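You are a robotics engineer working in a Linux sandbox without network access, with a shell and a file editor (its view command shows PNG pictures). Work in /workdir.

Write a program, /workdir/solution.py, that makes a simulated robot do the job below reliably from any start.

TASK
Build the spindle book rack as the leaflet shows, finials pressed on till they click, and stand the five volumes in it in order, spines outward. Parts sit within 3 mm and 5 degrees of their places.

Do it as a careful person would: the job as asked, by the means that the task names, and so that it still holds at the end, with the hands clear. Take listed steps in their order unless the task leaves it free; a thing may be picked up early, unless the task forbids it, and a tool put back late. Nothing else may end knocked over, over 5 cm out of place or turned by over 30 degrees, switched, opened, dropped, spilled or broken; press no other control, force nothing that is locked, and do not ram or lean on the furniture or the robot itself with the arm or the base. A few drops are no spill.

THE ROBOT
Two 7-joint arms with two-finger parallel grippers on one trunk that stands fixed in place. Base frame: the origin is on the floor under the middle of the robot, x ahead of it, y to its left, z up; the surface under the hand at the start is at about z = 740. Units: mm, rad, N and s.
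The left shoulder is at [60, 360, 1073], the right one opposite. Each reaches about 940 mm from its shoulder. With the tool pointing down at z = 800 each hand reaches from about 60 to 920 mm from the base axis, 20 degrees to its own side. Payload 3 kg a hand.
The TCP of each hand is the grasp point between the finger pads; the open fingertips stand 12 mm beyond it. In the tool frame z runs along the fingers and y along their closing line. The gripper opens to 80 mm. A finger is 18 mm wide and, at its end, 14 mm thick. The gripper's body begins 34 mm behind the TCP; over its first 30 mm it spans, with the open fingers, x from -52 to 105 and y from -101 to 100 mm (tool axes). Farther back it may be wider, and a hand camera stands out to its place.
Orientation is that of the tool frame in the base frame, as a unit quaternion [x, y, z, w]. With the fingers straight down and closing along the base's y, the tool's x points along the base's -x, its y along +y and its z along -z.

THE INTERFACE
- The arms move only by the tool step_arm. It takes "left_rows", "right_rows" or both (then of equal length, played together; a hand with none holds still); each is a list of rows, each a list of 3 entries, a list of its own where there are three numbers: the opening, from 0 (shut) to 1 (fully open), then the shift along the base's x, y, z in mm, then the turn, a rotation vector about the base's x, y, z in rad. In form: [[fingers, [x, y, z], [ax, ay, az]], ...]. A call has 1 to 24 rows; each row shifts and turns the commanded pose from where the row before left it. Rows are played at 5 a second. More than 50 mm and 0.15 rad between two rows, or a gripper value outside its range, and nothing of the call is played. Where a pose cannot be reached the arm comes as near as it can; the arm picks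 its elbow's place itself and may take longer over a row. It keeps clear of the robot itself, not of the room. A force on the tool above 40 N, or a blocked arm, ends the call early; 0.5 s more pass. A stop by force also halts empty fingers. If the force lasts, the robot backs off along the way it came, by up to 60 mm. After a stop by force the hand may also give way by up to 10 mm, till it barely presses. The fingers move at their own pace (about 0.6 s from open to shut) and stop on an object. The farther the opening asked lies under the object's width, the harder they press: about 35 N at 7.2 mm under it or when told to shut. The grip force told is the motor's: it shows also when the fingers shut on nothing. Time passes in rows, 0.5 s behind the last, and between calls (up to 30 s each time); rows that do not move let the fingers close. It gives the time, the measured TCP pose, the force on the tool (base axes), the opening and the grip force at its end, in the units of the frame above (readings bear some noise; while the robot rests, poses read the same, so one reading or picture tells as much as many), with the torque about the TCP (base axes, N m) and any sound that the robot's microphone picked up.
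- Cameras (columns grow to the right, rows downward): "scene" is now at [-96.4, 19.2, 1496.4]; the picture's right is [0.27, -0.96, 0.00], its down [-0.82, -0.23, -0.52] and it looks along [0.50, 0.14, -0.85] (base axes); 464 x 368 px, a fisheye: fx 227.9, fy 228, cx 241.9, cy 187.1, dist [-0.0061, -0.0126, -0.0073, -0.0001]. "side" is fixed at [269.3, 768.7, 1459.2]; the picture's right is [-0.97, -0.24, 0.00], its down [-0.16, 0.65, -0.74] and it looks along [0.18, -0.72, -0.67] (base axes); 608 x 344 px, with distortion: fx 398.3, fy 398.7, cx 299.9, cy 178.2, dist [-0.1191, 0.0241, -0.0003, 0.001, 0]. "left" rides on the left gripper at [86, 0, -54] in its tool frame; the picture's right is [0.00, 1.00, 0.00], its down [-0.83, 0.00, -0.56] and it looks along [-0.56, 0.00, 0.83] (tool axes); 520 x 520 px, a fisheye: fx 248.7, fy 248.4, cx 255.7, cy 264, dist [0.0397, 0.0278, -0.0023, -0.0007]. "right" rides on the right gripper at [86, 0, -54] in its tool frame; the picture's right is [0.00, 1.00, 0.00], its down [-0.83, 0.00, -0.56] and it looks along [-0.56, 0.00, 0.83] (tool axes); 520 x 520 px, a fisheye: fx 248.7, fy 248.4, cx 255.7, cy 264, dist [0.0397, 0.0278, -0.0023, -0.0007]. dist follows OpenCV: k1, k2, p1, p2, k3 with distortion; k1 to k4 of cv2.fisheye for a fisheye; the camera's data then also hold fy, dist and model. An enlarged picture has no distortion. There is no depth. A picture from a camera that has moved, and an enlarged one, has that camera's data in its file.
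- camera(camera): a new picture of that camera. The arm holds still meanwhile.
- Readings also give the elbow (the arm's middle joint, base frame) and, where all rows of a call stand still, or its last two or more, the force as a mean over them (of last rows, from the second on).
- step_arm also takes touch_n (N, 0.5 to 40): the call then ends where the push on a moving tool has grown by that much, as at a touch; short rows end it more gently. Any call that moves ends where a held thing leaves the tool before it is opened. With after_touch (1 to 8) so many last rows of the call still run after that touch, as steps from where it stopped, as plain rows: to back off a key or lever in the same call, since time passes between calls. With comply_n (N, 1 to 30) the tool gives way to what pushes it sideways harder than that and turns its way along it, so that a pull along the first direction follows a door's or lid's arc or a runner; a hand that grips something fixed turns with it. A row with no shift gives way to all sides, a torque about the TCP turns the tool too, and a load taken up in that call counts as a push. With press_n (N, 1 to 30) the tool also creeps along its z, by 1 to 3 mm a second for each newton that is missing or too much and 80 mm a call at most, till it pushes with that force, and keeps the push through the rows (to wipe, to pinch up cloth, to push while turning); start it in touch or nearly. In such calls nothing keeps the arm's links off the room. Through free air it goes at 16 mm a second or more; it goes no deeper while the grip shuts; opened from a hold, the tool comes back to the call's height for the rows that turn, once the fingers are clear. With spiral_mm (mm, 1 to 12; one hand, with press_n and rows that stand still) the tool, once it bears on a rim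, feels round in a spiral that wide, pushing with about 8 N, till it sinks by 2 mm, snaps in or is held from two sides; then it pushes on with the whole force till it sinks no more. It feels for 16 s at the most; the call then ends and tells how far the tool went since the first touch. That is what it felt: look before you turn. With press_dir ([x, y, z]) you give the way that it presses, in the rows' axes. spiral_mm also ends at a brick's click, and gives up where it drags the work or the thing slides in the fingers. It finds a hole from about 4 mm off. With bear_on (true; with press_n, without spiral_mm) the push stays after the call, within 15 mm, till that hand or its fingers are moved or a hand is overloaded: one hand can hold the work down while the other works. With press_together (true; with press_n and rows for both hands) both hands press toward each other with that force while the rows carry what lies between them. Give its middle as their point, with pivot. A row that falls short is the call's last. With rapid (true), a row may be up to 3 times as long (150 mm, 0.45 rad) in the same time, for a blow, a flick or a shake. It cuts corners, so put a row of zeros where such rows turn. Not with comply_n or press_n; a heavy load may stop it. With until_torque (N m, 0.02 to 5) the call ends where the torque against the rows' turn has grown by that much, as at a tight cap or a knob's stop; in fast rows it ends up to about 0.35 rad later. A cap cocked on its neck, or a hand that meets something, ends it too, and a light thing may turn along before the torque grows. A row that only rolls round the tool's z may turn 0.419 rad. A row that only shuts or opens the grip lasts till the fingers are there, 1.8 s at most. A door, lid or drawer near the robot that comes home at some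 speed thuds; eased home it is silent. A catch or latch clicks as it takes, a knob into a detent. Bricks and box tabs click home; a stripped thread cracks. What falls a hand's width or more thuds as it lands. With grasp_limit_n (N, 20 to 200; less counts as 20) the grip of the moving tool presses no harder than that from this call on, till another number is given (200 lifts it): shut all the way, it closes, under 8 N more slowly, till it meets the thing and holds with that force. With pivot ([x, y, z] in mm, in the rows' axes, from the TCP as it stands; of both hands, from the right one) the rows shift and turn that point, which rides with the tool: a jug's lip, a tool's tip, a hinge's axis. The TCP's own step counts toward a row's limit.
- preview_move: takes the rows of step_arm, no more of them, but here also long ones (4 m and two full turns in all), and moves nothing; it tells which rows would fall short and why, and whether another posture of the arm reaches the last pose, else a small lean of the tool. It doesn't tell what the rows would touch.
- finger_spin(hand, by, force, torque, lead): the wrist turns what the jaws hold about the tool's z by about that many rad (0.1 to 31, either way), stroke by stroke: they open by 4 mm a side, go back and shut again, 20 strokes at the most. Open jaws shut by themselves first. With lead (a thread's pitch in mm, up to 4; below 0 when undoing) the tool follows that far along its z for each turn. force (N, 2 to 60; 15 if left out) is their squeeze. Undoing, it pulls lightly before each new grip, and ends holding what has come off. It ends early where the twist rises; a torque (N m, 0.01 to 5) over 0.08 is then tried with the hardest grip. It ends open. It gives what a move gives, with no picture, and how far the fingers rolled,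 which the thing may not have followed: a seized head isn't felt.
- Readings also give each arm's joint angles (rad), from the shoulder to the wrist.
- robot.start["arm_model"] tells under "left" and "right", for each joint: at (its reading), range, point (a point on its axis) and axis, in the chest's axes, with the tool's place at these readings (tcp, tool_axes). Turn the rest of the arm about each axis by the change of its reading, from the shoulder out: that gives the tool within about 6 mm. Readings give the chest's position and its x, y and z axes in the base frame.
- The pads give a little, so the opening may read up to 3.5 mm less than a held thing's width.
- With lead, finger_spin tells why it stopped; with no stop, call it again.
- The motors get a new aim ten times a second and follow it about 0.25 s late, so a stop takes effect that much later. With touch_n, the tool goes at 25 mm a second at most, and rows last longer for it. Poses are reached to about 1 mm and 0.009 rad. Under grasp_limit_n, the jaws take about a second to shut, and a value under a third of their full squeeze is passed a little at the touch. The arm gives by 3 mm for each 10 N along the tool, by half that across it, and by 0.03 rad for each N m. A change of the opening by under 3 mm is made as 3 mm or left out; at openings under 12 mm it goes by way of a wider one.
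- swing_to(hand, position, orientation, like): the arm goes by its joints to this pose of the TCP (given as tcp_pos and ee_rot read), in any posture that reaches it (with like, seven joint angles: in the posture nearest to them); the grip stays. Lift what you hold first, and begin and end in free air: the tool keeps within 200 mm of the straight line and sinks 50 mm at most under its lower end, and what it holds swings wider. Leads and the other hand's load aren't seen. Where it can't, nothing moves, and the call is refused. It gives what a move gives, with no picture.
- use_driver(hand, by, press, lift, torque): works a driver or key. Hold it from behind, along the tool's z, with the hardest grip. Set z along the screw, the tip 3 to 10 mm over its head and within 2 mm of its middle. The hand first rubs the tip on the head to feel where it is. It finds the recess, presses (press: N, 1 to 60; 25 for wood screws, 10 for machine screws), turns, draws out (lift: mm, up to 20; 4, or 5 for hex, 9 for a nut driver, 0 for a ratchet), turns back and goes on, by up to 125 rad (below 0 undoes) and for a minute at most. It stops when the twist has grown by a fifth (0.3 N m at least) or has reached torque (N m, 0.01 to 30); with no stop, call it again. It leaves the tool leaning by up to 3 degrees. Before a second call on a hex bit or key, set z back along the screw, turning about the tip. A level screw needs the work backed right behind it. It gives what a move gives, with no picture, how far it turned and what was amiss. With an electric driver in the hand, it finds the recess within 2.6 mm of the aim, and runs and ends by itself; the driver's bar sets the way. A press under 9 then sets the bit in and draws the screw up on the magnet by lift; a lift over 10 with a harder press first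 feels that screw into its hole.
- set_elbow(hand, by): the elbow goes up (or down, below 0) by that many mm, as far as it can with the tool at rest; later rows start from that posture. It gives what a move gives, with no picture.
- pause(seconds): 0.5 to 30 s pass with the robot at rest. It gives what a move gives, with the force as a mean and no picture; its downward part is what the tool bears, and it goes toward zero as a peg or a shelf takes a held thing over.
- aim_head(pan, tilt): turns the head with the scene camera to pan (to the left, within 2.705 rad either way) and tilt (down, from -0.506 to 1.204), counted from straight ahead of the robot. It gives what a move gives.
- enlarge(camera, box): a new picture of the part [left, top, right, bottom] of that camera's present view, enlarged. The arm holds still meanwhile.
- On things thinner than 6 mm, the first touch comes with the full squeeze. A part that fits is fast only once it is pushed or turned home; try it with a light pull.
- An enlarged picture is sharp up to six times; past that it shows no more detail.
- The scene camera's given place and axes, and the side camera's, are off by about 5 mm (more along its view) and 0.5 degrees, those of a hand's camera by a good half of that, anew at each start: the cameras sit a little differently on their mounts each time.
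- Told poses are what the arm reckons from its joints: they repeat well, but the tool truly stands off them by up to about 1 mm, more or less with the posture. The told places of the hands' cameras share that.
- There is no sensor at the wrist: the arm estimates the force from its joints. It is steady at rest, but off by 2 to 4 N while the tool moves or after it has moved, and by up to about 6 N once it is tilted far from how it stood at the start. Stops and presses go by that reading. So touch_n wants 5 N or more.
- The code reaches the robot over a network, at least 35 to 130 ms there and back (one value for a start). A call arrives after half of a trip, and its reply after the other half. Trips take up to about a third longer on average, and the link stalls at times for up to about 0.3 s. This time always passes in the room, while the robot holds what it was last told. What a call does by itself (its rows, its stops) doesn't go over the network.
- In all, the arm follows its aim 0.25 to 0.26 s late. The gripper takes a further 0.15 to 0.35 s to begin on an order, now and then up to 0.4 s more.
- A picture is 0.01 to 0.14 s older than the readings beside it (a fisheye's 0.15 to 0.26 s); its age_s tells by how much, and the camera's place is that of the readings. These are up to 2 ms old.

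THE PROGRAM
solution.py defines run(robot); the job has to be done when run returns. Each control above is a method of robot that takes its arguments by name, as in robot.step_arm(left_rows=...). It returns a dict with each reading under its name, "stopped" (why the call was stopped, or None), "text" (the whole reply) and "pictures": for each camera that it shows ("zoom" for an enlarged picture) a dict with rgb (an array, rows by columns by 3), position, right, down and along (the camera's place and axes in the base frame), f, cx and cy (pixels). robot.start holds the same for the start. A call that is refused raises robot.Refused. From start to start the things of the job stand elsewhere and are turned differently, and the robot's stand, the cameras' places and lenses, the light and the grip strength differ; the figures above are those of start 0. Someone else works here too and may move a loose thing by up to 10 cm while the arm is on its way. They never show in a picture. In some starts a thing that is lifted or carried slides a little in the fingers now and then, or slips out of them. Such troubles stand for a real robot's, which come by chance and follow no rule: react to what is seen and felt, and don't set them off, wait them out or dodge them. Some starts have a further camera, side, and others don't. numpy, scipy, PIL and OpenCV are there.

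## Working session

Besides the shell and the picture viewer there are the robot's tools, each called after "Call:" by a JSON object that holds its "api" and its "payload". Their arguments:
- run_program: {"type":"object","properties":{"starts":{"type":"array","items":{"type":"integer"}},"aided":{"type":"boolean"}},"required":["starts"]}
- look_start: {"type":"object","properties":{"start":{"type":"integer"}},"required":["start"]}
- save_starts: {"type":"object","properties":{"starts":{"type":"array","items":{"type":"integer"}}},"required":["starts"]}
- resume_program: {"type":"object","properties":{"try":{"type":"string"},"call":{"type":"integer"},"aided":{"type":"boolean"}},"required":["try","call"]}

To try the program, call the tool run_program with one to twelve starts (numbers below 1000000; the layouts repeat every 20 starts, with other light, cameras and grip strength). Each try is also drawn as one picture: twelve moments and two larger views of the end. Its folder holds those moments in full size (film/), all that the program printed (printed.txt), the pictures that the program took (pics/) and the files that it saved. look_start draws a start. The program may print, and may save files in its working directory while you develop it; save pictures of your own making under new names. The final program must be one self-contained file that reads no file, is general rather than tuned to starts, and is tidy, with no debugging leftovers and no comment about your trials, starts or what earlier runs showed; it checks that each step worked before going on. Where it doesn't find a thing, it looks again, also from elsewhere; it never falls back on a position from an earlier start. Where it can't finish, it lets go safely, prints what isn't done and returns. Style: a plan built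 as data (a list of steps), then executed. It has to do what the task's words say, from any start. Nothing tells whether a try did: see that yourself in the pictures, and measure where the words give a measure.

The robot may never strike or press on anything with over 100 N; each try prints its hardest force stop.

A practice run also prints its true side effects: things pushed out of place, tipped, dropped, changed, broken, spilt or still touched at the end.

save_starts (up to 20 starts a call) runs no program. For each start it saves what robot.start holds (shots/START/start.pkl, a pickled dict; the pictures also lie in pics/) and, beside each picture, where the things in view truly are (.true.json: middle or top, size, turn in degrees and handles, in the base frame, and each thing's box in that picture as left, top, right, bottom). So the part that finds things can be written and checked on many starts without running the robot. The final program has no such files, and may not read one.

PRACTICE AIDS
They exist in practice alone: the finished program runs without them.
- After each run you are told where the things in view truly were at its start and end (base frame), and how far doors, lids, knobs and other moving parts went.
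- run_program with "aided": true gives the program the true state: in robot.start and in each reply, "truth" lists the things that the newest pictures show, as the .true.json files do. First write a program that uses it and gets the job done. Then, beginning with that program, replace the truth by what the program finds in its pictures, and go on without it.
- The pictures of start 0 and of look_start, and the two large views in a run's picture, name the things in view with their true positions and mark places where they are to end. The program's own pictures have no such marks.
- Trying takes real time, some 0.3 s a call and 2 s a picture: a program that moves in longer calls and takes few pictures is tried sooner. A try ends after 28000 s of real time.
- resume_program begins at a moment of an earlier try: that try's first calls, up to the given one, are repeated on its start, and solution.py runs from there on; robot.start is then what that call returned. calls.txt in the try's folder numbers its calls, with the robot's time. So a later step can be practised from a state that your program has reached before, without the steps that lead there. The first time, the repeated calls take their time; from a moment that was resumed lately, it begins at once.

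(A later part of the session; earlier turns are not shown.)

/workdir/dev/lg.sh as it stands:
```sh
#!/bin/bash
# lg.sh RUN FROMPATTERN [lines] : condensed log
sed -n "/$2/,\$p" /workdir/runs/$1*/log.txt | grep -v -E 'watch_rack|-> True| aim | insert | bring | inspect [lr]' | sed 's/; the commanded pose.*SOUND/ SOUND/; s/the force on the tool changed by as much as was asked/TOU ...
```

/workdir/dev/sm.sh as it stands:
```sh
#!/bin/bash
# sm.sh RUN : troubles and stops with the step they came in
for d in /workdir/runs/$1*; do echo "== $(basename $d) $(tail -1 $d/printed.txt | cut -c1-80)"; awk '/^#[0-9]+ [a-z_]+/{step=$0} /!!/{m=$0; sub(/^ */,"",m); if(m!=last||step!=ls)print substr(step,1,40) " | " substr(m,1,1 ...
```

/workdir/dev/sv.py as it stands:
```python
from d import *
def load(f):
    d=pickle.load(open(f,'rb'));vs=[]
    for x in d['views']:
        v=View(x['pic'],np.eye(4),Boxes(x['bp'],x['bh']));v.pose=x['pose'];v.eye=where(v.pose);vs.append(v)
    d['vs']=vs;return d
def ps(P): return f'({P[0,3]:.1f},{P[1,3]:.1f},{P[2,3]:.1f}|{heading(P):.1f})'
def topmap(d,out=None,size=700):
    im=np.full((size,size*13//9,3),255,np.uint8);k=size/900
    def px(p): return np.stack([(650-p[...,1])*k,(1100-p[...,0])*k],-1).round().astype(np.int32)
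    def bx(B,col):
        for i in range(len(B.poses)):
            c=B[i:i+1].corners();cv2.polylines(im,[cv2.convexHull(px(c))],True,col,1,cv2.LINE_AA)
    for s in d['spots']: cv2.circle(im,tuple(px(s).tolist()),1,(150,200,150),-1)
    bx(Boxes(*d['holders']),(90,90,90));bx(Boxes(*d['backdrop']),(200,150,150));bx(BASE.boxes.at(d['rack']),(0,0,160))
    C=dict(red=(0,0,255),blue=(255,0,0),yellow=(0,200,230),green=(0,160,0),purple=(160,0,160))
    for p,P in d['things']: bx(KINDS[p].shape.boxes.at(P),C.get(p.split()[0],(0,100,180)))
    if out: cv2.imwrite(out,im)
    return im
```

Call:
{"api": "run_program", "payload": {"starts": [104,105,106,107,108,109,110,111], "aided": true}}

```text
start 104: the program did not end by itself; ended at 678 s after 467 calls; force stops 0; side effects: none; picture: runs/039_start104/film.png
truly, at the start (base frame, mm): rack base middle [531.0, 10.0, 757.0], turned -86.0 degrees; spindle middle [597.0, -169.0, 796.0], turned -6.0 degrees; spindle middle [592.0, -219.0, 796.0], turned -6.0 degrees; spindle middle [587.0, -268.0, 796.0], turned -6.0 degrees; spindle middle [582.0, -318.0, 796.0], turned -6.0 degrees; long rail middle [408.0, 46.0, 747.0], turned -85.0 degrees; short rail middle [321.0, 140.0, 747.0], turned 169.0 degrees; short rail middle [302.0, -346.0, 747.0], turned -7.0 degrees; divider middle [459.0, -204.0, 784.0], turned -90.0 degrees; divider middle [459.0, -252.0, 784.0], turned -90.0 degrees; divider middle [459.0, -300.0, 784.0], turned -90.0 degrees; divider middle [459.0, -348.0, 784.0], turned -90.0 degrees; red volume middle [557.0, 336.0, 817.0], turned -89.0 degrees; blue volume middle [424.0, 234.0, 817.0], turned -89.0 degrees; yellow volume middle [559.0, 270.0, 817.0], turned -89.0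 degrees; green volume middle [561.0, 204.0, 817.0], turned -89.0 degrees
truly, at the end (base frame, mm): rack base middle [494.0, 8.0, 757.0], turned -87.0 degrees; spindle middle [444.0, -97.0, 808.0], turned 34.0 degrees; spindle middle [432.0, 106.0, 808.0], turned 33.0 degrees; spindle middle [555.0, -90.0, 808.0], turned 18.0 degrees; spindle middle [544.0, 113.0, 808.0], turned 34.0 degrees; long rail middle [550.0, 11.0, 839.0], turned -87.0 degrees; short rail middle [488.0, 110.0, 839.0], turned -86.0 degrees; short rail middle [500.0, -93.0, 839.0], turned -87.0 degrees; divider middle [483.0, 67.0, 796.0], turned -87.0 degrees; divider middle [485.0, 28.0, 796.0], turned -87.0 degrees; divider middle [487.0, -12.0, 796.0], turned -87.0 degrees; divider middle [489.0, -51.0, 796.0], turned -86.0 degrees; red volume middle [557.0, 336.0, 817.0], turned -89.0 degrees; blue volume middle [424.0, 234.0, 817.0], turned -89.0 degrees; yellow volume middle [559.0, 270.0, 817.0], turned -89.0 degrees; green volume middle [561.0, 204.0, 817.0], turned -89.0 degrees

start 105: the program ran to its end; ended at 1206 s after 821 calls; force stops 0; side effects: none; picture: runs/039_start105/film.png
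truly, at the start (base frame, mm): rack base middle [717.0, 52.0, 757.0], turned -90.0 degrees; spindle middle [795.0, -110.0, 796.0], turned 0.0 degrees; spindle middle [795.0, -160.0, 796.0], turned 0.0 degrees; spindle middle [795.0, -210.0, 796.0], turned 0.0 degrees; spindle middle [795.0, -260.0, 796.0], turned 0.0 degrees; long rail middle [591.0, 9.0, 747.0], turned -91.0 degrees; short rail middle [486.0, 97.0, 747.0], turned -4.0 degrees; short rail middle [526.0, -152.0, 747.0], turned 93.0 degrees; divider middle [684.0, -135.0, 784.0], turned -91.0 degrees; divider middle [684.0, -183.0, 784.0], turned -91.0 degrees; divider middle [683.0, -231.0, 784.0], turned -91.0 degrees; divider middle [682.0, -279.0, 784.0], turned -91.0 degrees; red volume middle [763.0, 381.0, 817.0], turned -90.0 degrees; blue volume middle [627.0, 282.0, 817.0], turned -90.0 degrees; yellow volume middle [763.0, 315.0, 817.0], turned -90.0 degrees; green volume middle [763.0, 249.0, 817.0], turned -90.0 degrees
truly, at the end (base frame, mm): rack base middle [696.0, 52.0, 757.0], turned -90.0 degrees; spindle middle [640.0, -50.0, 808.0], turned 15.0 degrees; spindle middle [640.0, 154.0, 808.0], turned 0.0 degrees; spindle middle [752.0, -49.0, 808.0], turned 15.0 degrees; spindle middle [752.0, 154.0, 808.0], turned 45.0 degrees; long rail middle [752.0, 52.0, 839.0], turned -90.0 degrees; short rail middle [696.0, -49.0, 839.0], turned -90.0 degrees; short rail middle [697.0, 154.0, 839.0], turned -90.0 degrees; divider middle [687.0, -7.0, 796.0], turned -90.0 degrees; divider middle [688.0, 33.0, 796.0], turned -90.0 degrees; divider middle [688.0, 72.0, 796.0], turned -90.0 degrees; divider middle [687.0, 111.0, 796.0], turned -90.0 degrees; red volume middle [686.0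, 130.0, 845.0], turned -90.0 degrees; blue volume middle [689.0, 91.0, 845.0], turned -90.0 degrees; yellow volume middle [684.0, 52.0, 845.0], turned -90.0 degrees; green volume middle [687.0, 13.0, 845.0], turned -90.0 degrees
700 s

start 106: the program ran to its end; ended at 1393 s after 963 calls; force stops 0; side effects: none; picture: runs/039_start106/film.png
truly, at the start (base frame, mm): rack base middle [582.0, 58.0, 757.0], turned -92.0 degrees; spindle middle [645.0, -110.0, 796.0], turned 0.0 degrees; spindle middle [645.0, -160.0, 796.0], turned 0.0 degrees; spindle middle [645.0, -210.0, 796.0], turned 0.0 degrees; spindle middle [645.0, -260.0, 796.0], turned 0.0 degrees; long rail middle [454.0, 96.0, 747.0], turned -101.0 degrees; short rail middle [383.0, 153.0, 747.0], turned -175.0 degrees; short rail middle [374.0, -89.0, 747.0], turned 49.0 degrees; divider middle [549.0, -152.0, 784.0], turned -94.0 degrees; divider middle [545.0, -200.0, 784.0], turned -94.0 degrees; divider middle [542.0, -248.0, 784.0], turned -94.0 degrees; divider middle [539.0, -296.0, 784.0], turned -94.0 degrees; red volume middle [605.0, 395.0, 817.0], turned -90.0 degrees; blue volume middle [469.0, 296.0, 817.0], turned -90.0 degrees; yellow volume middle [605.0, 329.0, 817.0], turned -90.0 degrees; green volume middle [605.0, 263.0, 817.0], turned -90.0 degrees
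truly, at the end (base frame, mm): rack base middle [545.0, 60.0, 757.0], turned -91.0 degrees; spindle middle [491.0, 163.0, 808.0], turned -16.0 degrees; spindle middle [487.0, -41.0, 808.0], turned 30.0 degrees; spindle middle [599.0, -44.0, 808.0], turned 14.0 degrees; spindle middle [603.0, 160.0, 808.0], turned 44.0 degrees; long rail middle [601.0, 58.0, 839.0], turned -91.0 degrees; short rail middle [543.0, -42.0, 839.0], turned -91.0 degrees; short rail middle [548.0, 161.0, 839.0], turned -91.0 degrees; divider middle [536.0, 0.0, 796.0], turned -91.0 degrees; divider middle [536.0, 40.0, 796.0], turned -91.0 degrees; divider middle [537.0, 80.0, 796.0], turned -91.0 degrees; divider middle [538.0, 119.0, 796.0], turned -92.0 degrees; red volume middle [537.0, 138.0, 845.0], turned -91.0 degrees; blue volume middle [538.0, 100.0, 845.0], turned -92.0 degrees; yellow volume middle [535.0, 60.0, 845.0], turned -91.0 degrees; green volume middle [536.0, 22.0, 845.0], turned -91.0 degrees
779 s

start 107: the program ran to its end; ended at 1224 s after 846 calls; force stops 0; side effects: none; picture: runs/039_start107/film.png
truly, at the start (base frame, mm): rack base middle [516.0, 64.0, 757.0], turned -91.0 degrees; spindle middle [592.0, -97.0, 796.0], turned 0.0 degrees; spindle middle [593.0, -147.0, 796.0], turned 0.0 degrees; spindle middle [593.0, -197.0, 796.0], turned 0.0 degrees; spindle middle [593.0, -247.0, 796.0], turned 0.0 degrees; long rail middle [376.0, 34.0, 747.0], turned -89.0 degrees; short rail middle [330.0, 152.0, 747.0], turned 0.0 degrees; short rail middle [551.0, -326.0, 747.0], turned -81.0 degrees; divider middle [480.0, -101.0, 784.0], turned -90.0 degrees; divider middle [480.0, -149.0, 784.0], turned -90.0 degrees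; divider middle [480.0, -197.0, 784.0], turned -90.0 degrees; divider middle [480.0, -245.0, 784.0], turned -90.0 degrees; red volume middle [549.0, 393.0, 817.0], turned -92.0 degrees; blue volume middle [410.0, 298.0, 817.0], turned -92.0 degrees; yellow volume middle [547.0, 327.0, 817.0], turned -92.0 degrees; green volume middle [545.0, 261.0, 817.0], turned -92.0 degrees
truly, at the end (base frame, mm): rack base middle [495.0, 65.0, 757.0], turned -91.0 degrees; spindle middle [553.0, 166.0, 808.0], turned -32.0 degrees; spindle middle [437.0, -36.0, 808.0], turned 29.0 degrees; spindle middle [442.0, 168.0, 808.0], turned 44.0 degrees; spindle middle [549.0, -38.0, 808.0], turned 14.0 degrees; long rail middle [551.0, 64.0, 839.0], turned -91.0 degrees; short rail middle [498.0, 167.0, 839.0], turned -91.0 degrees; short rail middle [494.0, -37.0, 839.0], turned -91.0 degrees; divider middle [488.0, 124.0, 796.0], turned -91.0 degrees; divider middle [488.0, 85.0, 796.0], turned -91.0 degrees; divider middle [487.0, 45.0, 796.0], turned -91.0 degrees; divider middle [486.0, 6.0, 796.0], turned -91.0 degrees; red volume middle [488.0, 144.0, 845.0], turned -91.0 degrees; blue volume middle [489.0, 106.0, 845.0], turned -92.0 degrees; yellow volume middle [487.0, 65.0, 845.0], turned -91.0 degrees; green volume middle [487.0, 26.0, 845.0], turned -92.0 degrees
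710 s

start 108: the program ran to its end; ended at 1358 s after 929 calls; force stops 0; side effects: none; picture: runs/039_start108/film.png
truly, at the start (base frame, mm): rack base middle [720.0, 34.0, 757.0], turned -93.0 degrees; spindle middle [777.0, -172.0, 796.0], turned 0.0 degrees; spindle middle [777.0, -222.0, 796.0], turned 0.0 degrees; spindle middle [777.0, -272.0, 796.0], turned 0.0 degrees; spindle middle [777.0, -322.0, 796.0], turned 0.0 degrees; long rail middle [590.0, 50.0, 747.0], turned -84.0 degrees; short rail middle [522.0, 94.0, 747.0], turned 12.0 degrees; short rail middle [510.0, -310.0, 747.0], turned -8.0 degrees; divider middle [654.0, -151.0, 784.0], turned -87.0 degrees; divider middle [656.0, -199.0, 784.0], turned -87.0 degrees; divider middle [658.0, -247.0, 784.0], turned -87.0 degrees; divider middle [661.0, -295.0, 784.0], turned -87.0 degrees; red volume middle [750.0, 340.0, 817.0], turned -92.0 degrees; blue volume middle [611.0, 244.0, 817.0], turned -92.0 degrees; yellow volume middle [748.0, 274.0, 817.0], turned -92.0 degrees; green volume middle [747.0, 208.0, 817.0], turned -92.0 degrees
truly, at the end (base frame, mm): rack base middle [681.0, 37.0, 757.0], turned -93.0 degrees; spindle middle [620.0, -62.0, 808.0], turned 12.0 degrees; spindle middle [630.0, 141.0, 808.0], turned 43.0 degrees; spindle middle [732.0, -68.0, 808.0], turned 26.0 degrees; spindle middle [742.0, 136.0, 808.0], turned 57.0 degrees; long rail middle [737.0, 34.0, 839.0], turned -93.0 degrees; short rail middle [676.0, -66.0, 839.0], turned -93.0 degrees; short rail middle [686.0, 138.0, 839.0], turned -93.0 degrees; divider middle [669.0, -22.0, 796.0], turned -93.0 degrees; divider middle [671.0, 17.0, 796.0], turned -93.0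 degrees; divider middle [674.0, 57.0, 796.0], turned -93.0 degrees; divider middle [676.0, 96.0, 796.0], turned -92.0 degrees; red volume middle [675.0, 116.0, 845.0], turned -93.0 degrees; blue volume middle [674.0, 76.0, 845.0], turned -93.0 degrees; yellow volume middle [672.0, 37.0, 845.0], turned -93.0 degrees; green volume middle [672.0, -2.0, 845.0], turned -93.0 degrees
794 s

start 109: the program did not end by itself; ended at 835 s after 576 calls; force stops 0; side effects: none; picture: runs/039_start109/film.png
truly, at the start (base frame, mm): rack base middle [543.0, 124.0, 757.0], turned 91.0 degrees; spindle middle [640.0, -100.0, 796.0], turned 1.0 degrees; spindle middle [641.0, -150.0, 796.0], turned 1.0 degrees; spindle middle [642.0, -200.0, 796.0], turned 1.0 degrees; spindle middle [643.0, -250.0, 796.0], turned 1.0 degrees; long rail middle [315.0, 135.0, 747.0], turned -87.0 degrees; short rail middle [409.0, 182.0, 747.0], turned 21.0 degrees; short rail middle [355.0, -95.0, 747.0], turned 94.0 degrees; divider middle [519.0, -58.0, 784.0], turned -88.0 degrees; divider middle [521.0, -106.0, 784.0], turned -88.0 degrees; divider middle [523.0, -154.0, 784.0], turned -88.0 degrees; divider middle [524.0, -202.0, 784.0], turned -88.0 degrees; red volume middle [613.0, 431.0, 817.0], turned -90.0 degrees; blue volume middle [477.0, 332.0, 817.0], turned -90.0 degrees; yellow volume middle [613.0, 365.0, 817.0], turned -90.0 degrees; green volume middle [613.0, 299.0, 817.0], turned -90.0 degrees
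truly, at the end (base frame, mm): rack base middle [543.0, 124.0, 757.0], turned 91.0 degrees; spindle middle [598.0, 226.0, 808.0], turned -59.0 degrees; spindle middle [601.0, 23.0, 808.0], turned 16.0 degrees; spindle middle [486.0, 224.0, 808.0], turned 47.0 degrees; spindle middle [490.0, 21.0, 808.0], turned 31.0 degrees; long rail middle [488.0, 123.0, 839.0], turned -89.0 degrees; short rail middle [542.0, 226.0, 839.0], turned 91.0 degrees; short rail middle [545.0, 22.0, 839.0], turned 91.0 degrees; divider middle [551.0, 143.0, 796.0], turned -89.0 degrees; divider middle [551.0, 183.0, 796.0], turned -89.0 degrees; divider middle [551.0, 104.0, 796.0], turned -89.0 degrees; divider middle [553.0, 65.0, 796.0], turned -89.0 degrees; red volume middle [613.0, 431.0, 817.0], turned -90.0 degrees; blue volume middle [477.0, 332.0, 817.0], turned -90.0 degrees; yellow volume middle [613.0, 365.0, 817.0], turned -90.0 degrees; green volume middle [613.0, 299.0, 817.0], turned -90.0 degrees

start 110: the program ran to its end; ended at 1213 s after 866 calls; force stops 0; side effects: none; picture: runs/039_start110/film.png
truly, at the start (base frame, mm): rack base middle [675.0, 58.0, 757.0], turned -94.0 degrees; spindle middle [795.0, -110.0, 796.0], turned 0.0 degrees; spindle middle [795.0, -160.0, 796.0], turned 0.0 degrees; spindle middle [795.0, -210.0, 796.0], turned 0.0 degrees; spindle middle [795.0, -260.0, 796.0], turned 0.0 degrees; long rail middle [477.0, 43.0, 747.0], turned -99.0 degrees; short rail middle [546.0, 137.0, 747.0], turned 12.0 degrees; short rail middle [554.0, -26.0, 747.0], turned 5.0 degrees; divider middle [685.0, -113.0, 784.0], turned -90.0 degrees; divider middle [685.0, -161.0, 784.0], turned -90.0 degrees; divider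 middle [685.0, -209.0, 784.0], turned -90.0 degrees; divider middle [685.0, -257.0, 784.0], turned -90.0 degrees; red volume middle [763.0, 381.0, 817.0], turned -90.0 degrees; blue volume middle [627.0, 282.0, 817.0], turned -90.0 degrees; yellow volume middle [763.0, 315.0, 817.0], turned -90.0 degrees; green volume middle [763.0, 249.0, 817.0], turned -90.0 degrees
truly, at the end (base frame, mm): rack base middle [675.0, 58.0, 757.0], turned -94.0 degrees; spindle middle [612.0, -39.0, 808.0], turned 11.0 degrees; spindle middle [628.0, 163.0, 808.0], turned 26.0 degrees; spindle middle [724.0, -48.0, 808.0], turned 10.0 degrees; spindle middle [739.0, 155.0, 808.0], turned 26.0 degrees; long rail middle [731.0, 54.0, 839.0], turned -94.0 degrees; short rail middle [668.0, -43.0, 839.0], turned -94.0 degrees; short rail middle [684.0, 159.0, 839.0], turned -94.0 degrees; divider middle [663.0, -1.0, 796.0], turned -94.0 degrees; divider middle [666.0, 39.0, 796.0], turned -94.0 degrees; divider middle [669.0, 78.0, 796.0], turned -95.0 degrees; divider middle [672.0, 118.0, 796.0], turned -94.0 degrees; red volume middle [672.0, 137.0, 845.0], turned -94.0 degrees; blue volume middle [671.0, 99.0, 845.0], turned -95.0 degrees; yellow volume middle [666.0, 60.0, 845.0], turned -95.0 degrees; green volume middle [664.0, 20.0, 845.0], turned -95.0 degrees
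701 s

start 111: the program ran to its end; ended at 857 s after 618 calls; force stops 0; side effects: none; picture: runs/039_start111/film.png
truly, at the start (base frame, mm): rack base middle [766.0, 12.0, 757.0], turned -95.0 degrees; spindle middle [845.0, -160.0, 796.0], turned 0.0 degrees; spindle middle [845.0, -210.0, 796.0], turned 0.0 degrees; spindle middle [845.0, -260.0, 796.0], turned 0.0 degrees; spindle middle [845.0, -310.0, 796.0], turned 0.0 degrees; long rail middle [634.0, -32.0, 747.0], turned -98.0 degrees; short rail middle [569.0, -101.0, 747.0], turned 179.0 degrees; short rail middle [506.0, 39.0, 747.0], turned -175.0 degrees; divider middle [740.0, -169.0, 784.0], turned -86.0 degrees; divider middle [744.0, -216.0, 784.0], turned -86.0 degrees; divider middle [747.0, -264.0, 784.0], turned -86.0 degrees; divider middle [750.0, -312.0, 784.0], turned -86.0 degrees; red volume middle [813.0, 331.0, 817.0], turned -90.0 degrees; blue volume middle [677.0, 232.0, 817.0], turned -90.0 degrees; yellow volume middle [813.0, 265.0, 817.0], turned -90.0 degrees; green volume middle [813.0, 199.0, 817.0], turned -90.0 degrees
truly, at the end (base frame, mm): rack base middle [730.0, 16.0, 757.0], turned -95.0 degrees; spindle middle [666.0, -82.0, 808.0], turned 11.0 degrees; spindle middle [682.0, 122.0, 808.0], turned 26.0 degrees; spindle middle [778.0, -90.0, 808.0], turned 25.0 degrees; spindle middle [795.0, 112.0, 808.0], turned 40.0 degrees; long rail middle [650.0, -491.0, 747.0], turned -180.0 degrees; short rail middle [569.0, -101.0, 747.0], turned 179.0 degrees; short rail middle [506.0, 39.0, 747.0], turned -175.0 degrees; divider middle [718.0, -43.0, 796.0], turned -95.0 degrees; divider middle [721.0, -3.0, 796.0], turned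 -95.0 degrees; divider middle [724.0, 36.0, 796.0], turned -95.0 degrees; divider middle [728.0, 75.0, 796.0], turned -95.0 degrees; red volume middle [813.0, 331.0, 817.0], turned -90.0 degrees; blue volume middle [677.0, 232.0, 817.0], turned -90.0 degrees; yellow volume middle [813.0, 265.0, 817.0], turned -90.0 degrees; green volume middle [813.0, 199.0, 817.0], turned -90.0 degrees
front right spindle tch
    raise Trouble(f"no {seat.part} is to be seen")
<run_path>.Trouble: no spindle is to be seen

523 s
```

```bash
cd /workdir; dev/sm.sh 039 20; for s in 104 109; do tail -4 runs/039_start$s/log.txt | cut -c1-200; tail -3 runs/039_start$s/calls.txt; cat runs/039_start$s/printed.txt | tail -3; done; dmesg 2>/dev/null | tail -3; grep -c lift_elbow runs/039*/log.txt; grep -h swing_back runs/039*/log.txt | head
```

```text
== 039_start104 
== 039_start105 700 s
#79 make_room | !! the rack is not where it was
== 039_start106 779 s
#410 install back rail | !! the fingers met something on their way to the long rail
#419 install back rail | !! the long rail is not where it was
#689 install front left finial | !! the finial lies otherwise than it did
== 039_start107 710 s
#629 install front right finial | !! the finial lies otherwise than it did
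== 039_start108 794 s
#375 install back rail | !! the long rail did not come along
#540 install back left finial | !! the finial lies otherwise than it did
#598 install back right finial | !! the finial lies otherwise than it did
== 039_start109 
#527 install back right finial | !! the fingers met something on their way to the finial
== 039_start110 701 s
#328 install back rail | !! the long rail is not where it was
== 039_start111 523 s
#80 make_room | !! the fingers met something behind the base
#366 install front right spindle | !! the front right spindle is not in its place
#451 install front right spindle | !! no spindle is to be seen
#507 install front right spindle | !! no spindle is to be seen
#562 install front right spindle | !! no spindle is to be seen
#618 install front right spindle | !! no spindle is to be seen
  inspect @467 s0.71 d[-1.3, 0.1, -0.9] r[0.0, -0.1, -0.2] T[0.8, 0.8, 0.7] y0 t0
  -> (-1.3,0.1,-0.9|-0.2)  
#467 install back left finial
 #467 detour finial(389.7,-413.9,749.0|150.2) back left finial
465 676.6 s step_arm
466 677.7 s pause
467 677.7 s enlarge
  inspect @576 s0.71 d[0.8, -1.1, -0.6] r[0.1, 0.0, -0.0]
  -> (0.8,-1.1,-0.6|-0.0)  
#576 install front left finial
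 #576 detour finial(419.7,-226.9,749.0|92.8) front left finial
574 833.8 s step_arm
575 834.9 s pause
576 835.0 s enlarge
runs/039_start104/log.txt:7
runs/039_start105/log.txt:6
runs/039_start106/log.txt:13
runs/039_start107/log.txt:18
runs/039_start108/log.txt:13
runs/039_start109/log.txt:10
runs/039_start110/log.txt:9
runs/039_start111/log.txt:11
   #61 swing_back left (400.2,100.2,1000.5|180.0) q [0.1, -0.3, 0.5] -> [0.6, -0.3, 0.0] plan [0.7, -0.3, -0.0] 0.3
   #586 swing_back right (160.3,-719.7,1020.0|105.1) q [1.6, 0.5, -2.9] -> [-1.3, -0.5, -0.0] plan [-1.3, -0.5, 0.0] 0.2
   #465 swing_back left (523.5,77.1,1000.2|179.9) q [-0.1, 0.1, 0.6] -> [0.5, 0.1, 0.1] plan [0.5, 0.1, 0.0] 0.5
   #558 swing_back left (528.0,161.3,952.2|-0.7) q [-0.3, 0.1, 0.7] -> [0.2, 0.1, 0.2] plan [0.4, 0.1, 0.0] 0.5
   #694 swing_back left (596.7,-37.1,961.2|118.9) q [0.3, 0.4, 0.4] -> [0.6, 0.3, 0.1] plan [0.6, 0.3, 0.0] 0.3
   #745 swing_back right (489.4,155.0,973.0|-107.1) q [-0.1, 0.6, 0.9] -> [0.9, 0.3, 0.1] plan [0.9, 0.3, 0.0] 0.7
   #68 swing_back left (484.9,72.6,970.1|-179.7) q [0.0, 0.0, 0.6] -> [0.4, 0.0, 0.2] plan [0.6, 0.0, 0.0] 0.2
   #130 swing_back left (574.5,62.4,954.0|178.4) q [-0.1, 0.2, 0.6] -> [0.5, 0.2, 0.0] plan [0.5, 0.2, -0.0] 0.6
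   #318 swing_back left (551.5,166.2,951.6|133.7) q [-0.2, 0.1, 0.6] -> [0.3, 0.1, 0.0] plan [0.4, 0.1, -0.0] 0.5
   #557 swing_back right (160.3,-720.7,1019.8|104.8) q [1.6, 0.5, -2.8] -> [-1.3, -0.5, -0.0] plan [-1.3, -0.5, 0.0] 0.3
```

```bash
cd /workdir; dev/lg.sh 039_start111 'install front right spindle' 22 200; dev/lg.sh 039_start111 '#80 make_room' 16 200; dev/lg.sh 039_start105 'install volume 1' 200 170 | grep -E 'inspect|STOP|shelve|install|press'
```

```text
#366 install front right spindle
 #366 grasp spindle(844.2,-161.8,748.0|89.8) Way[right c5.3 [844.0, -162.0, 836.0] yaw15 lean[0.0, -15.0] rel0.0]
  resting @372 s0.64 d[1.6, 0.2, -0.4] r[0.0, 0.0, -0.0]
  -> None gap7.5 
   load @380 s0.59 d[-0.4, -0.8, -1.1] r[0.2, 0.3, -0.0] T[-0.5, 0.6, 1.4] y-0 t0
   re_rack @380 s0.61 d[1.1, 0.3, -0.4] r[0.0, 0.0, 0.3] T[1.0, 2.0, 0.3] y-0 t0
  -> Way[right c1.8 [664.0, -81.0, 849.0] yaw25 lean[0.0, -15.0] rel1]  
  load @385 s0.48 d[0.5, 0.7, 0.6] r[0.2, -0.1, 0.0] T[-0.1, -0.3, 0.4] y0 t1
  re_rack @385 s0.65 d[-0.7, -0.2, 0.3] r[0.0, 0.0, -0.0] T[1.1, 1.4, 0.0] y-0 t0
  load @388 s0.49 d[-0.1, 0.2, 0.1] r[0.1, 0.2, 0.0] T[0.9, -0.5, 1.1] y0 t1
  re_rack @388 s0.63 d[-0.2, -0.0, -0.1] r[0.0, 0.0, 0.1] T[1.1, 1.1, 0.1] y-0 t0
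  re_rack @394 s0.57 d[0.3, -0.1, -0.1] r[0.0, 0.0, -0.2] T[0.9, 1.6, 0.2] y-0 t0
  inspect @394 s0.39 d[0.1, -0.2, 0.1] r[-0.0, -0.2, 0.0] T[1.1, 0.2, 0.2] y16 t0
 #394 press front right spindle
   re_rack @398 s0.55 d[0.4, 0.0, 0.2] r[0.0, 0.0, 0.7] T[0.9, 2.1, -0.0] y-1 t0
   re_rack @400 s0.53 d[-1.0, -1.0, 0.4] r[0.0, 0.0, -0.4] T[1.1, 1.4, -0.4] y-1 t0
   inspect @400 s0.40 d[-0.1, -0.4, 0.4] r[-0.1, -0.0, -0.0] T[0.9, 0.3, -0.4] y15 t0
 !! the front right spindle is not in its place
#400 recover
 #401 look_round
   #440 lift_elbow left (598.9,104.5,999.6|-179.8) q [-0.0, 0.2, 0.5] -> [-0.0, 0.2, 0.5] plan [0.4, 0.2, 0.0] 0.1
   #443 swing_back left (598.9,104.5,999.7|-179.8) q [-0.0, 0.2, 0.5] -> [0.4, 0.2, 0.0] plan [0.4, 0.2, 0.0] 0.1
#80 make_room
 #80 roomy_pose
  -> (734.6,12.6,740.0|-95.0)  
 #80 detour long rail(632.8,-33.5,740.0|82.3) back rail
  -> (Way[right c1.8 [633.0, -34.0, 754.0] yaw82 lean[0.0, 0.0] rel0.0],Way[right c1.5 [650.0, -490.0, 754.0] yaw-0 lean[0.0, 0.0] rel0.0])  
 #80 relocate long rail(632.8,-33.5,740.0|82.3) Way[right c1.8 [633.0, -34.0, 754.0] yaw82 lean[0.0, 0.0] rel0.0] Way[right c1.5 [650.0, -490.0, 754.0] yaw-0 lean[0.0, 0.0] rel0.0]
  #80 grasp long rail(632.8,-33.5,740.0|82.3) Way[right c1.8 [633.0, -34.0, 754.0] yaw82 lean[0.0, 0.0] rel0.0]
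   resting @90 s0.81 d[1.0, -0.6, 0.8] r[0.0, 0.0, -0.0]
   -> None gap17.4 
  #94 set_down Way[right c1.5 [650.0, -490.0, 754.0] yaw-0 lean[0.0, 0.0] rel0.0]
   resting @102 s0.75 d[-0.4, -0.5, 1.3] r[0.0, 0.0, 0.0]
 #102 draw_rack (734.6,12.6,740.0|-95.0)
   #107 lift_elbow right (160.6,-720.2,1019.7|105.2) q [-0.7, -0.5, -0.6] -> [-0.8, -0.5, -0.5] plan [-1.3, -0.5, 0.0] 0.4
   re_rack @113 s0.92 d[0.1, 0.2, -1.3] r[0.0, 0.0, -0.1] T[1.4, 2.1, 1.3] y0 t0
   #117 step_arm {'touch_n': 8} STOP stopped in row 7 (left hand): TOUCH SOUND None 
  !! the fingers met something behind the base
#661 install volume 1
 #683 shelve left Way[left c1.8 [687.0, 131.0, 914.0] yaw-0 lean[-0.0, 0.0] rel1]
  inspect @691 s0.91 d[-0.1, 0.2, 0.1] r[0.1, 0.1, -0.2] T[-0.6, -0.9, 0.9] y0 t0
#691 install volume 2
 #713 shelve left Way[left c1.9 [686.0, 92.0, 914.0] yaw0 lean[-0.0, -0.0] rel1]
  inspect @721 s0.90 d[0.2, 0.9, 0.6] r[-0.4, -0.0, -0.0] T[2.4, -0.2, 1.2] y-0 t0
#721 install volume 3
 #747 shelve left Way[left c1.9 [687.0, 52.0, 914.0] yaw0 lean[0.0, -0.0] rel1]
  inspect @755 s0.87 d[0.1, -0.1, -0.9] r[0.5, -0.0, -0.0] T[-2.8, -0.6, 1.1] y-0 t0
#755 install volume 4
 #777 shelve left Way[left c2.0 [686.0, 13.0, 914.0] yaw0 lean[0.0, -0.0] rel1]
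  inspect @785 s0.94 d[0.0, -0.0, -0.2] r[-0.3, 0.1, 0.0] T[0.6, -0.3, 0.5] y-0 t0
#785 install volume 5
 #810 shelve left Way[left c2.1 [687.0, -26.0, 914.0] yaw0 lean[0.0, -0.0] rel1]
  inspect @818 s0.91 d[-0.2, 0.2, -0.6] r[-0.4, 0.1, -0.1]
```

```bash
cd /workdir; python3 dev/r.py 039_start105 721 755 747 039_start111 394 400 388;  dev/lg.sh 039_start105 '#721 install volume 3' 16 170
```

```text
#721 install volume 3
 #721 grasp yellow volume(761.9,315.5,746.0|-89.9) Way[left c3.7 [762.0, 315.0, 886.0] yaw0 lean[0.0, 0.0] rel0.0]
  resting @727 s0.90 d[0.1, 1.5, -0.9] r[0.0, 0.0, -0.1]
  -> None gap23.9 
   load @735 s0.90 d[-0.6, 0.2, 0.1] r[-0.1, 0.3, 0.0] T[-0.8, -0.8, 0.6] y-0 t0
   re_rack @735 s0.74 d[-0.2, 0.1, 0.3] r[0.0, 0.0, 0.0] T[1.3, -0.2, 0.9] y-0 t0
  -> Way[left c1.9 [687.0, 52.0, 914.0] yaw0 lean[0.0, -0.0] rel1]  
  load @740 s0.86 d[0.6, 0.2, -0.8] r[-0.1, -0.4, 0.1] T[-0.5, 0.1, 1.2] y-0 t1
  re_rack @740 s0.64 d[-0.1, -0.2, -0.4] r[0.0, 0.0, 0.2] T[1.5, -0.3, 1.3] y-0 t0
  load @743 s0.85 d[0.2, 0.0, -0.1] r[-0.0, -0.1, -0.1] T[-1.0, -0.9, 1.4] y-0 t1
  re_rack @743 s0.62 d[-0.3, 0.1, 0.0] r[0.0, 0.0, -0.0] T[1.4, -0.7, 1.2] y-0 t0
  load @746 s0.86 d[0.4, 1.4, 0.3] r[0.5, -0.2, -0.0] T[-1.3, 0.2, 0.8] y-0 t1
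  re_rack @746 s0.63 d[0.3, -0.1, 0.1] r[0.0, 0.0, 0.0] T[1.6, -0.3, 1.2] y-0 t0
 #747 shelve left Way[left c1.9 [687.0, 52.0, 914.0] yaw0 lean[0.0, -0.0] rel1]
  re_rack @755 s0.65 d[-0.3, 0.4, 0.0] r[0.0, 0.0, -0.1] T[1.2, -0.6, 1.1] y-0 t0
  inspect @755 s0.87 d[0.1, -0.1, -0.9] r[0.5, -0.0, -0.0] T[-2.8, -0.6, 1.1] y-0 t0
```

View /workdir/tmp/o.png

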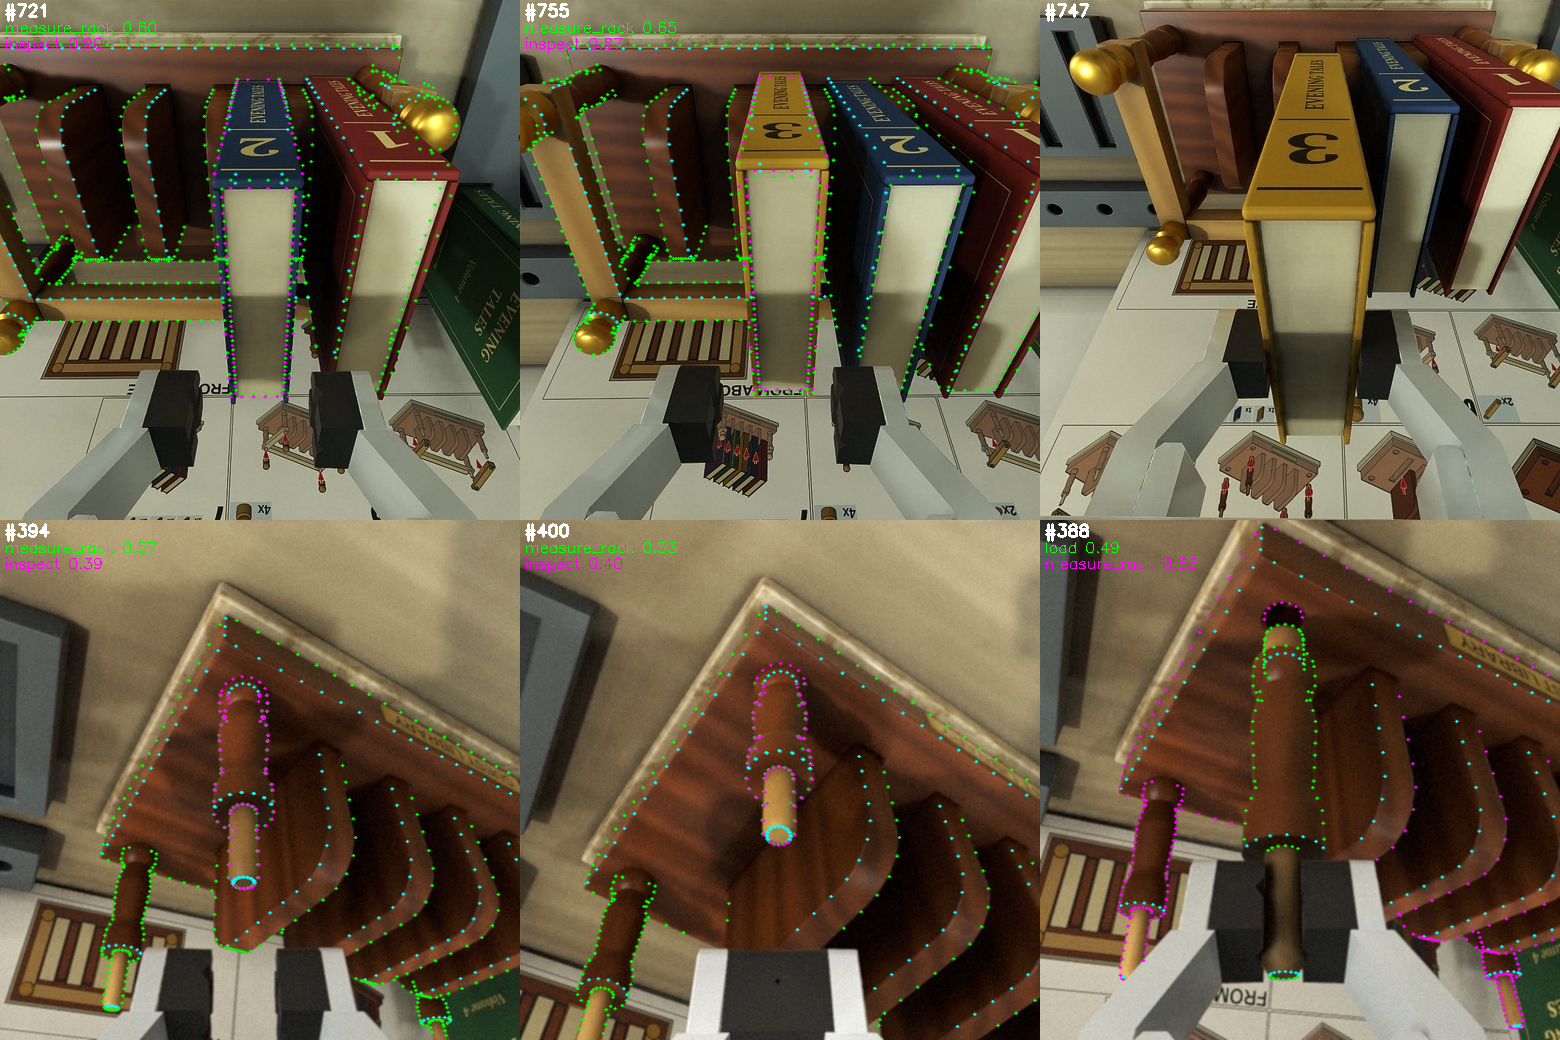

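```bash
cd /workdir; f(){ dev/lg.sh $1 "$2" $3 170 | grep -v -E 're_rack|load @|ure_pin|elbow|swing'; echo; }; f 039_start106 '#410 install' 14; f 039_start108 '#375 install' 12; f 039_start109 '#527 install' 14; f 039_start110 '#328 install' 10; f 039_start111 '#117 step' 14; f 039_start105 '#79 make' 22
```

```text
#410 install back rail
 #410 grasp long rail(500.1,-490.4,740.5|149.6) Way[right c5.3 [500.0, -490.0, 755.0] yaw-30 lean[0.0, 0.0] rel0.0]
  resting @416 s0.75 d[0.3, -0.2, 0.3] r[0.0, 0.0, 0.1]
   #418 step_arm {'touch_n': 8} STOP stopped in row 4 (right hand): TOUCH SOUND None 
  !! the fingers met something on their way to the long rail
 !! the fingers met something on their way to the long rail
#418 recover
#419 install back rail
 #419 grasp long rail(500.0,-490.1,740.8|149.7) Way[right c7.0 [500.0, -490.0, 755.0] yaw150 lean[0.0, 0.0] rel0.0]
  resting @426 s0.39 d[-1.8, 7.9, 0.5] r[0.0, 0.0, -0.5]
  !! the long rail is not where it was
 !! the long rail is not where it was
#426 recover
 #426 look_round

#375 install back rail
 #375 grasp long rail(590.5,-489.6,741.3|150.0) Way[right c6.5 [591.0, -490.0, 757.0] yaw-30 lean[-0.0, -15.0] rel0.0]
  resting @381 s0.74 d[0.6, -0.1, 0.1] r[0.0, 0.0, -0.0]
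  -> None gap16.9 
   #385 step_arm {} STOP stopped in row 4 (right hand): the held thing left the tool SOUND None 
 !! the long rail did not come along
#385 recover
 #386 look_round
#435 install back rail
 #435 grasp long rail(590.2,-491.2,740.0|150.1) Way[right c6.5 [590.0, -491.0, 756.0] yaw-30 lean[0.0, -15.0] rel0.0]

#527 install back right finial
 #527 grasp finial(463.1,-274.0,749.0|25.7) Way[right c10.9 [481.0, -265.0, 756.0] yaw26 lean[0.0, 42.0] rel0.0]
  resting @537 s0.72 d[0.1, 1.6, 2.2] r[1.0, -0.0, -0.1]
   #539 step_arm {'touch_n': 8} STOP stopped in row 5 (right hand): TOUCH SOUND None 
  !! the fingers met something on their way to the finial
 !! the fingers met something on their way to the finial
#539 recover
#540 install back right finial
 #540 grasp finial(464.4,-271.7,749.0|24.7) Way[right c10.9 [483.0, -263.0, 756.0] yaw25 lean[0.0, 42.0] rel0.0]
  resting @543 s0.73 d[0.0, -0.1, 0.0] r[0.3, 0.0, -0.0]
  -> None gap18.2 

#328 install back rail
 #328 grasp long rail(475.9,42.4,740.0|80.7) Way[left c5.5 [476.0, 42.0, 754.0] yaw-99 lean[0.0, 0.0] rel0.0]
  resting @338 s0.12 d[-0.3, -0.5, 0.0] r[0.0, 0.0, 1.6]
  !! the long rail is not where it was
 !! the long rail is not where it was
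#338 recover
 #338 look_round

   #117 step_arm {'touch_n': 8} STOP stopped in row 7 (left hand): TOUCH SOUND None 
  !! the fingers met something behind the base
 !! the fingers met something behind the base
#117 recover
#118 make_room
 #118 roomy_pose
  -> (734.8,12.6,738.7|-95.1)  
 #118 draw_rack (734.8,12.6,738.7|-95.1)
   #128 OFF left d[4.2, -0.9, 0.0] r[0.0, 0.7, -0.0] q [0.26, 1.2, 0.27, 1.09, -0.89, 0.46, 0.93] plan [0.47, 1.18, -0.05, 1.12, -0.42, 0.34, 0.73] time_s: 210.6 left_tcp
   #129 OFF left d[8.2, -0.8, 6.0] r[-0.1, 0.6, 0.1] q [0.22, 1.0, 0.32, 1.23, -0.83, 0.54, 0.88] plan [0.47, 0.96, -0.04, 1.26, -0.36, 0.44, 0.66] time_s: 212.8 left_tcp
 #131 roomy_pose
  -> (729.2,13.5,738.8|-95.0)  

#79 make_room
 #79 roomy_pose
  -> (695.3,52.3,740.0|-90.2)  
 #79 detour long rail(590.7,8.7,740.0|89.4) back rail
  -> (Way[right c1.9 [591.0, 9.0, 754.0] yaw89 lean[0.0, 0.0] rel0.0],Way[right c1.4 [590.0, -460.0, 754.0] yaw-0 lean[0.0, 0.0] rel0.0])  
 #79 relocate long rail(590.7,8.7,740.0|89.4) Way[right c1.9 [591.0, 9.0, 754.0] yaw89 lean[0.0, 0.0] rel0.0] Way[right c1.4 [590.0, -460.0, 754.0] yaw-0 lean[0.0, 0.0] r
  #79 grasp long rail(590.7,8.7,740.0|89.4) Way[right c1.9 [591.0, 9.0, 754.0] yaw89 lean[0.0, 0.0] rel0.0]
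   resting @88 s0.83 d[-0.2, -1.9, 1.0] r[0.0, 0.0, 0.0]
   -> None gap17.1 
  #92 set_down Way[right c1.4 [590.0, -460.0, 754.0] yaw-0 lean[0.0, 0.0] rel0.0]
   resting @100 s0.76 d[1.2, 0.1, 1.6] r[0.0, 0.0, -0.2]
 #100 draw_rack (695.3,52.3,740.0|-90.2)
   #116 OFF left d[5.1, -1.1, 2.1] r[0.0, 0.5, -0.0] q [0.21, 1.06, 0.28, 1.29, -0.56, 0.62, 0.75] plan [0.42, 1.03, -0.02, 1.3, -0.17, 0.56, 0.55] time_s: 192.4 left_tcp
 #119 roomy_pose
  -> (690.9,52.4,739.1|-90.2)  
 #119 draw_rack (690.9,52.4,739.1|-90.2)
   -> False  
  !! the rack is not where it was
```

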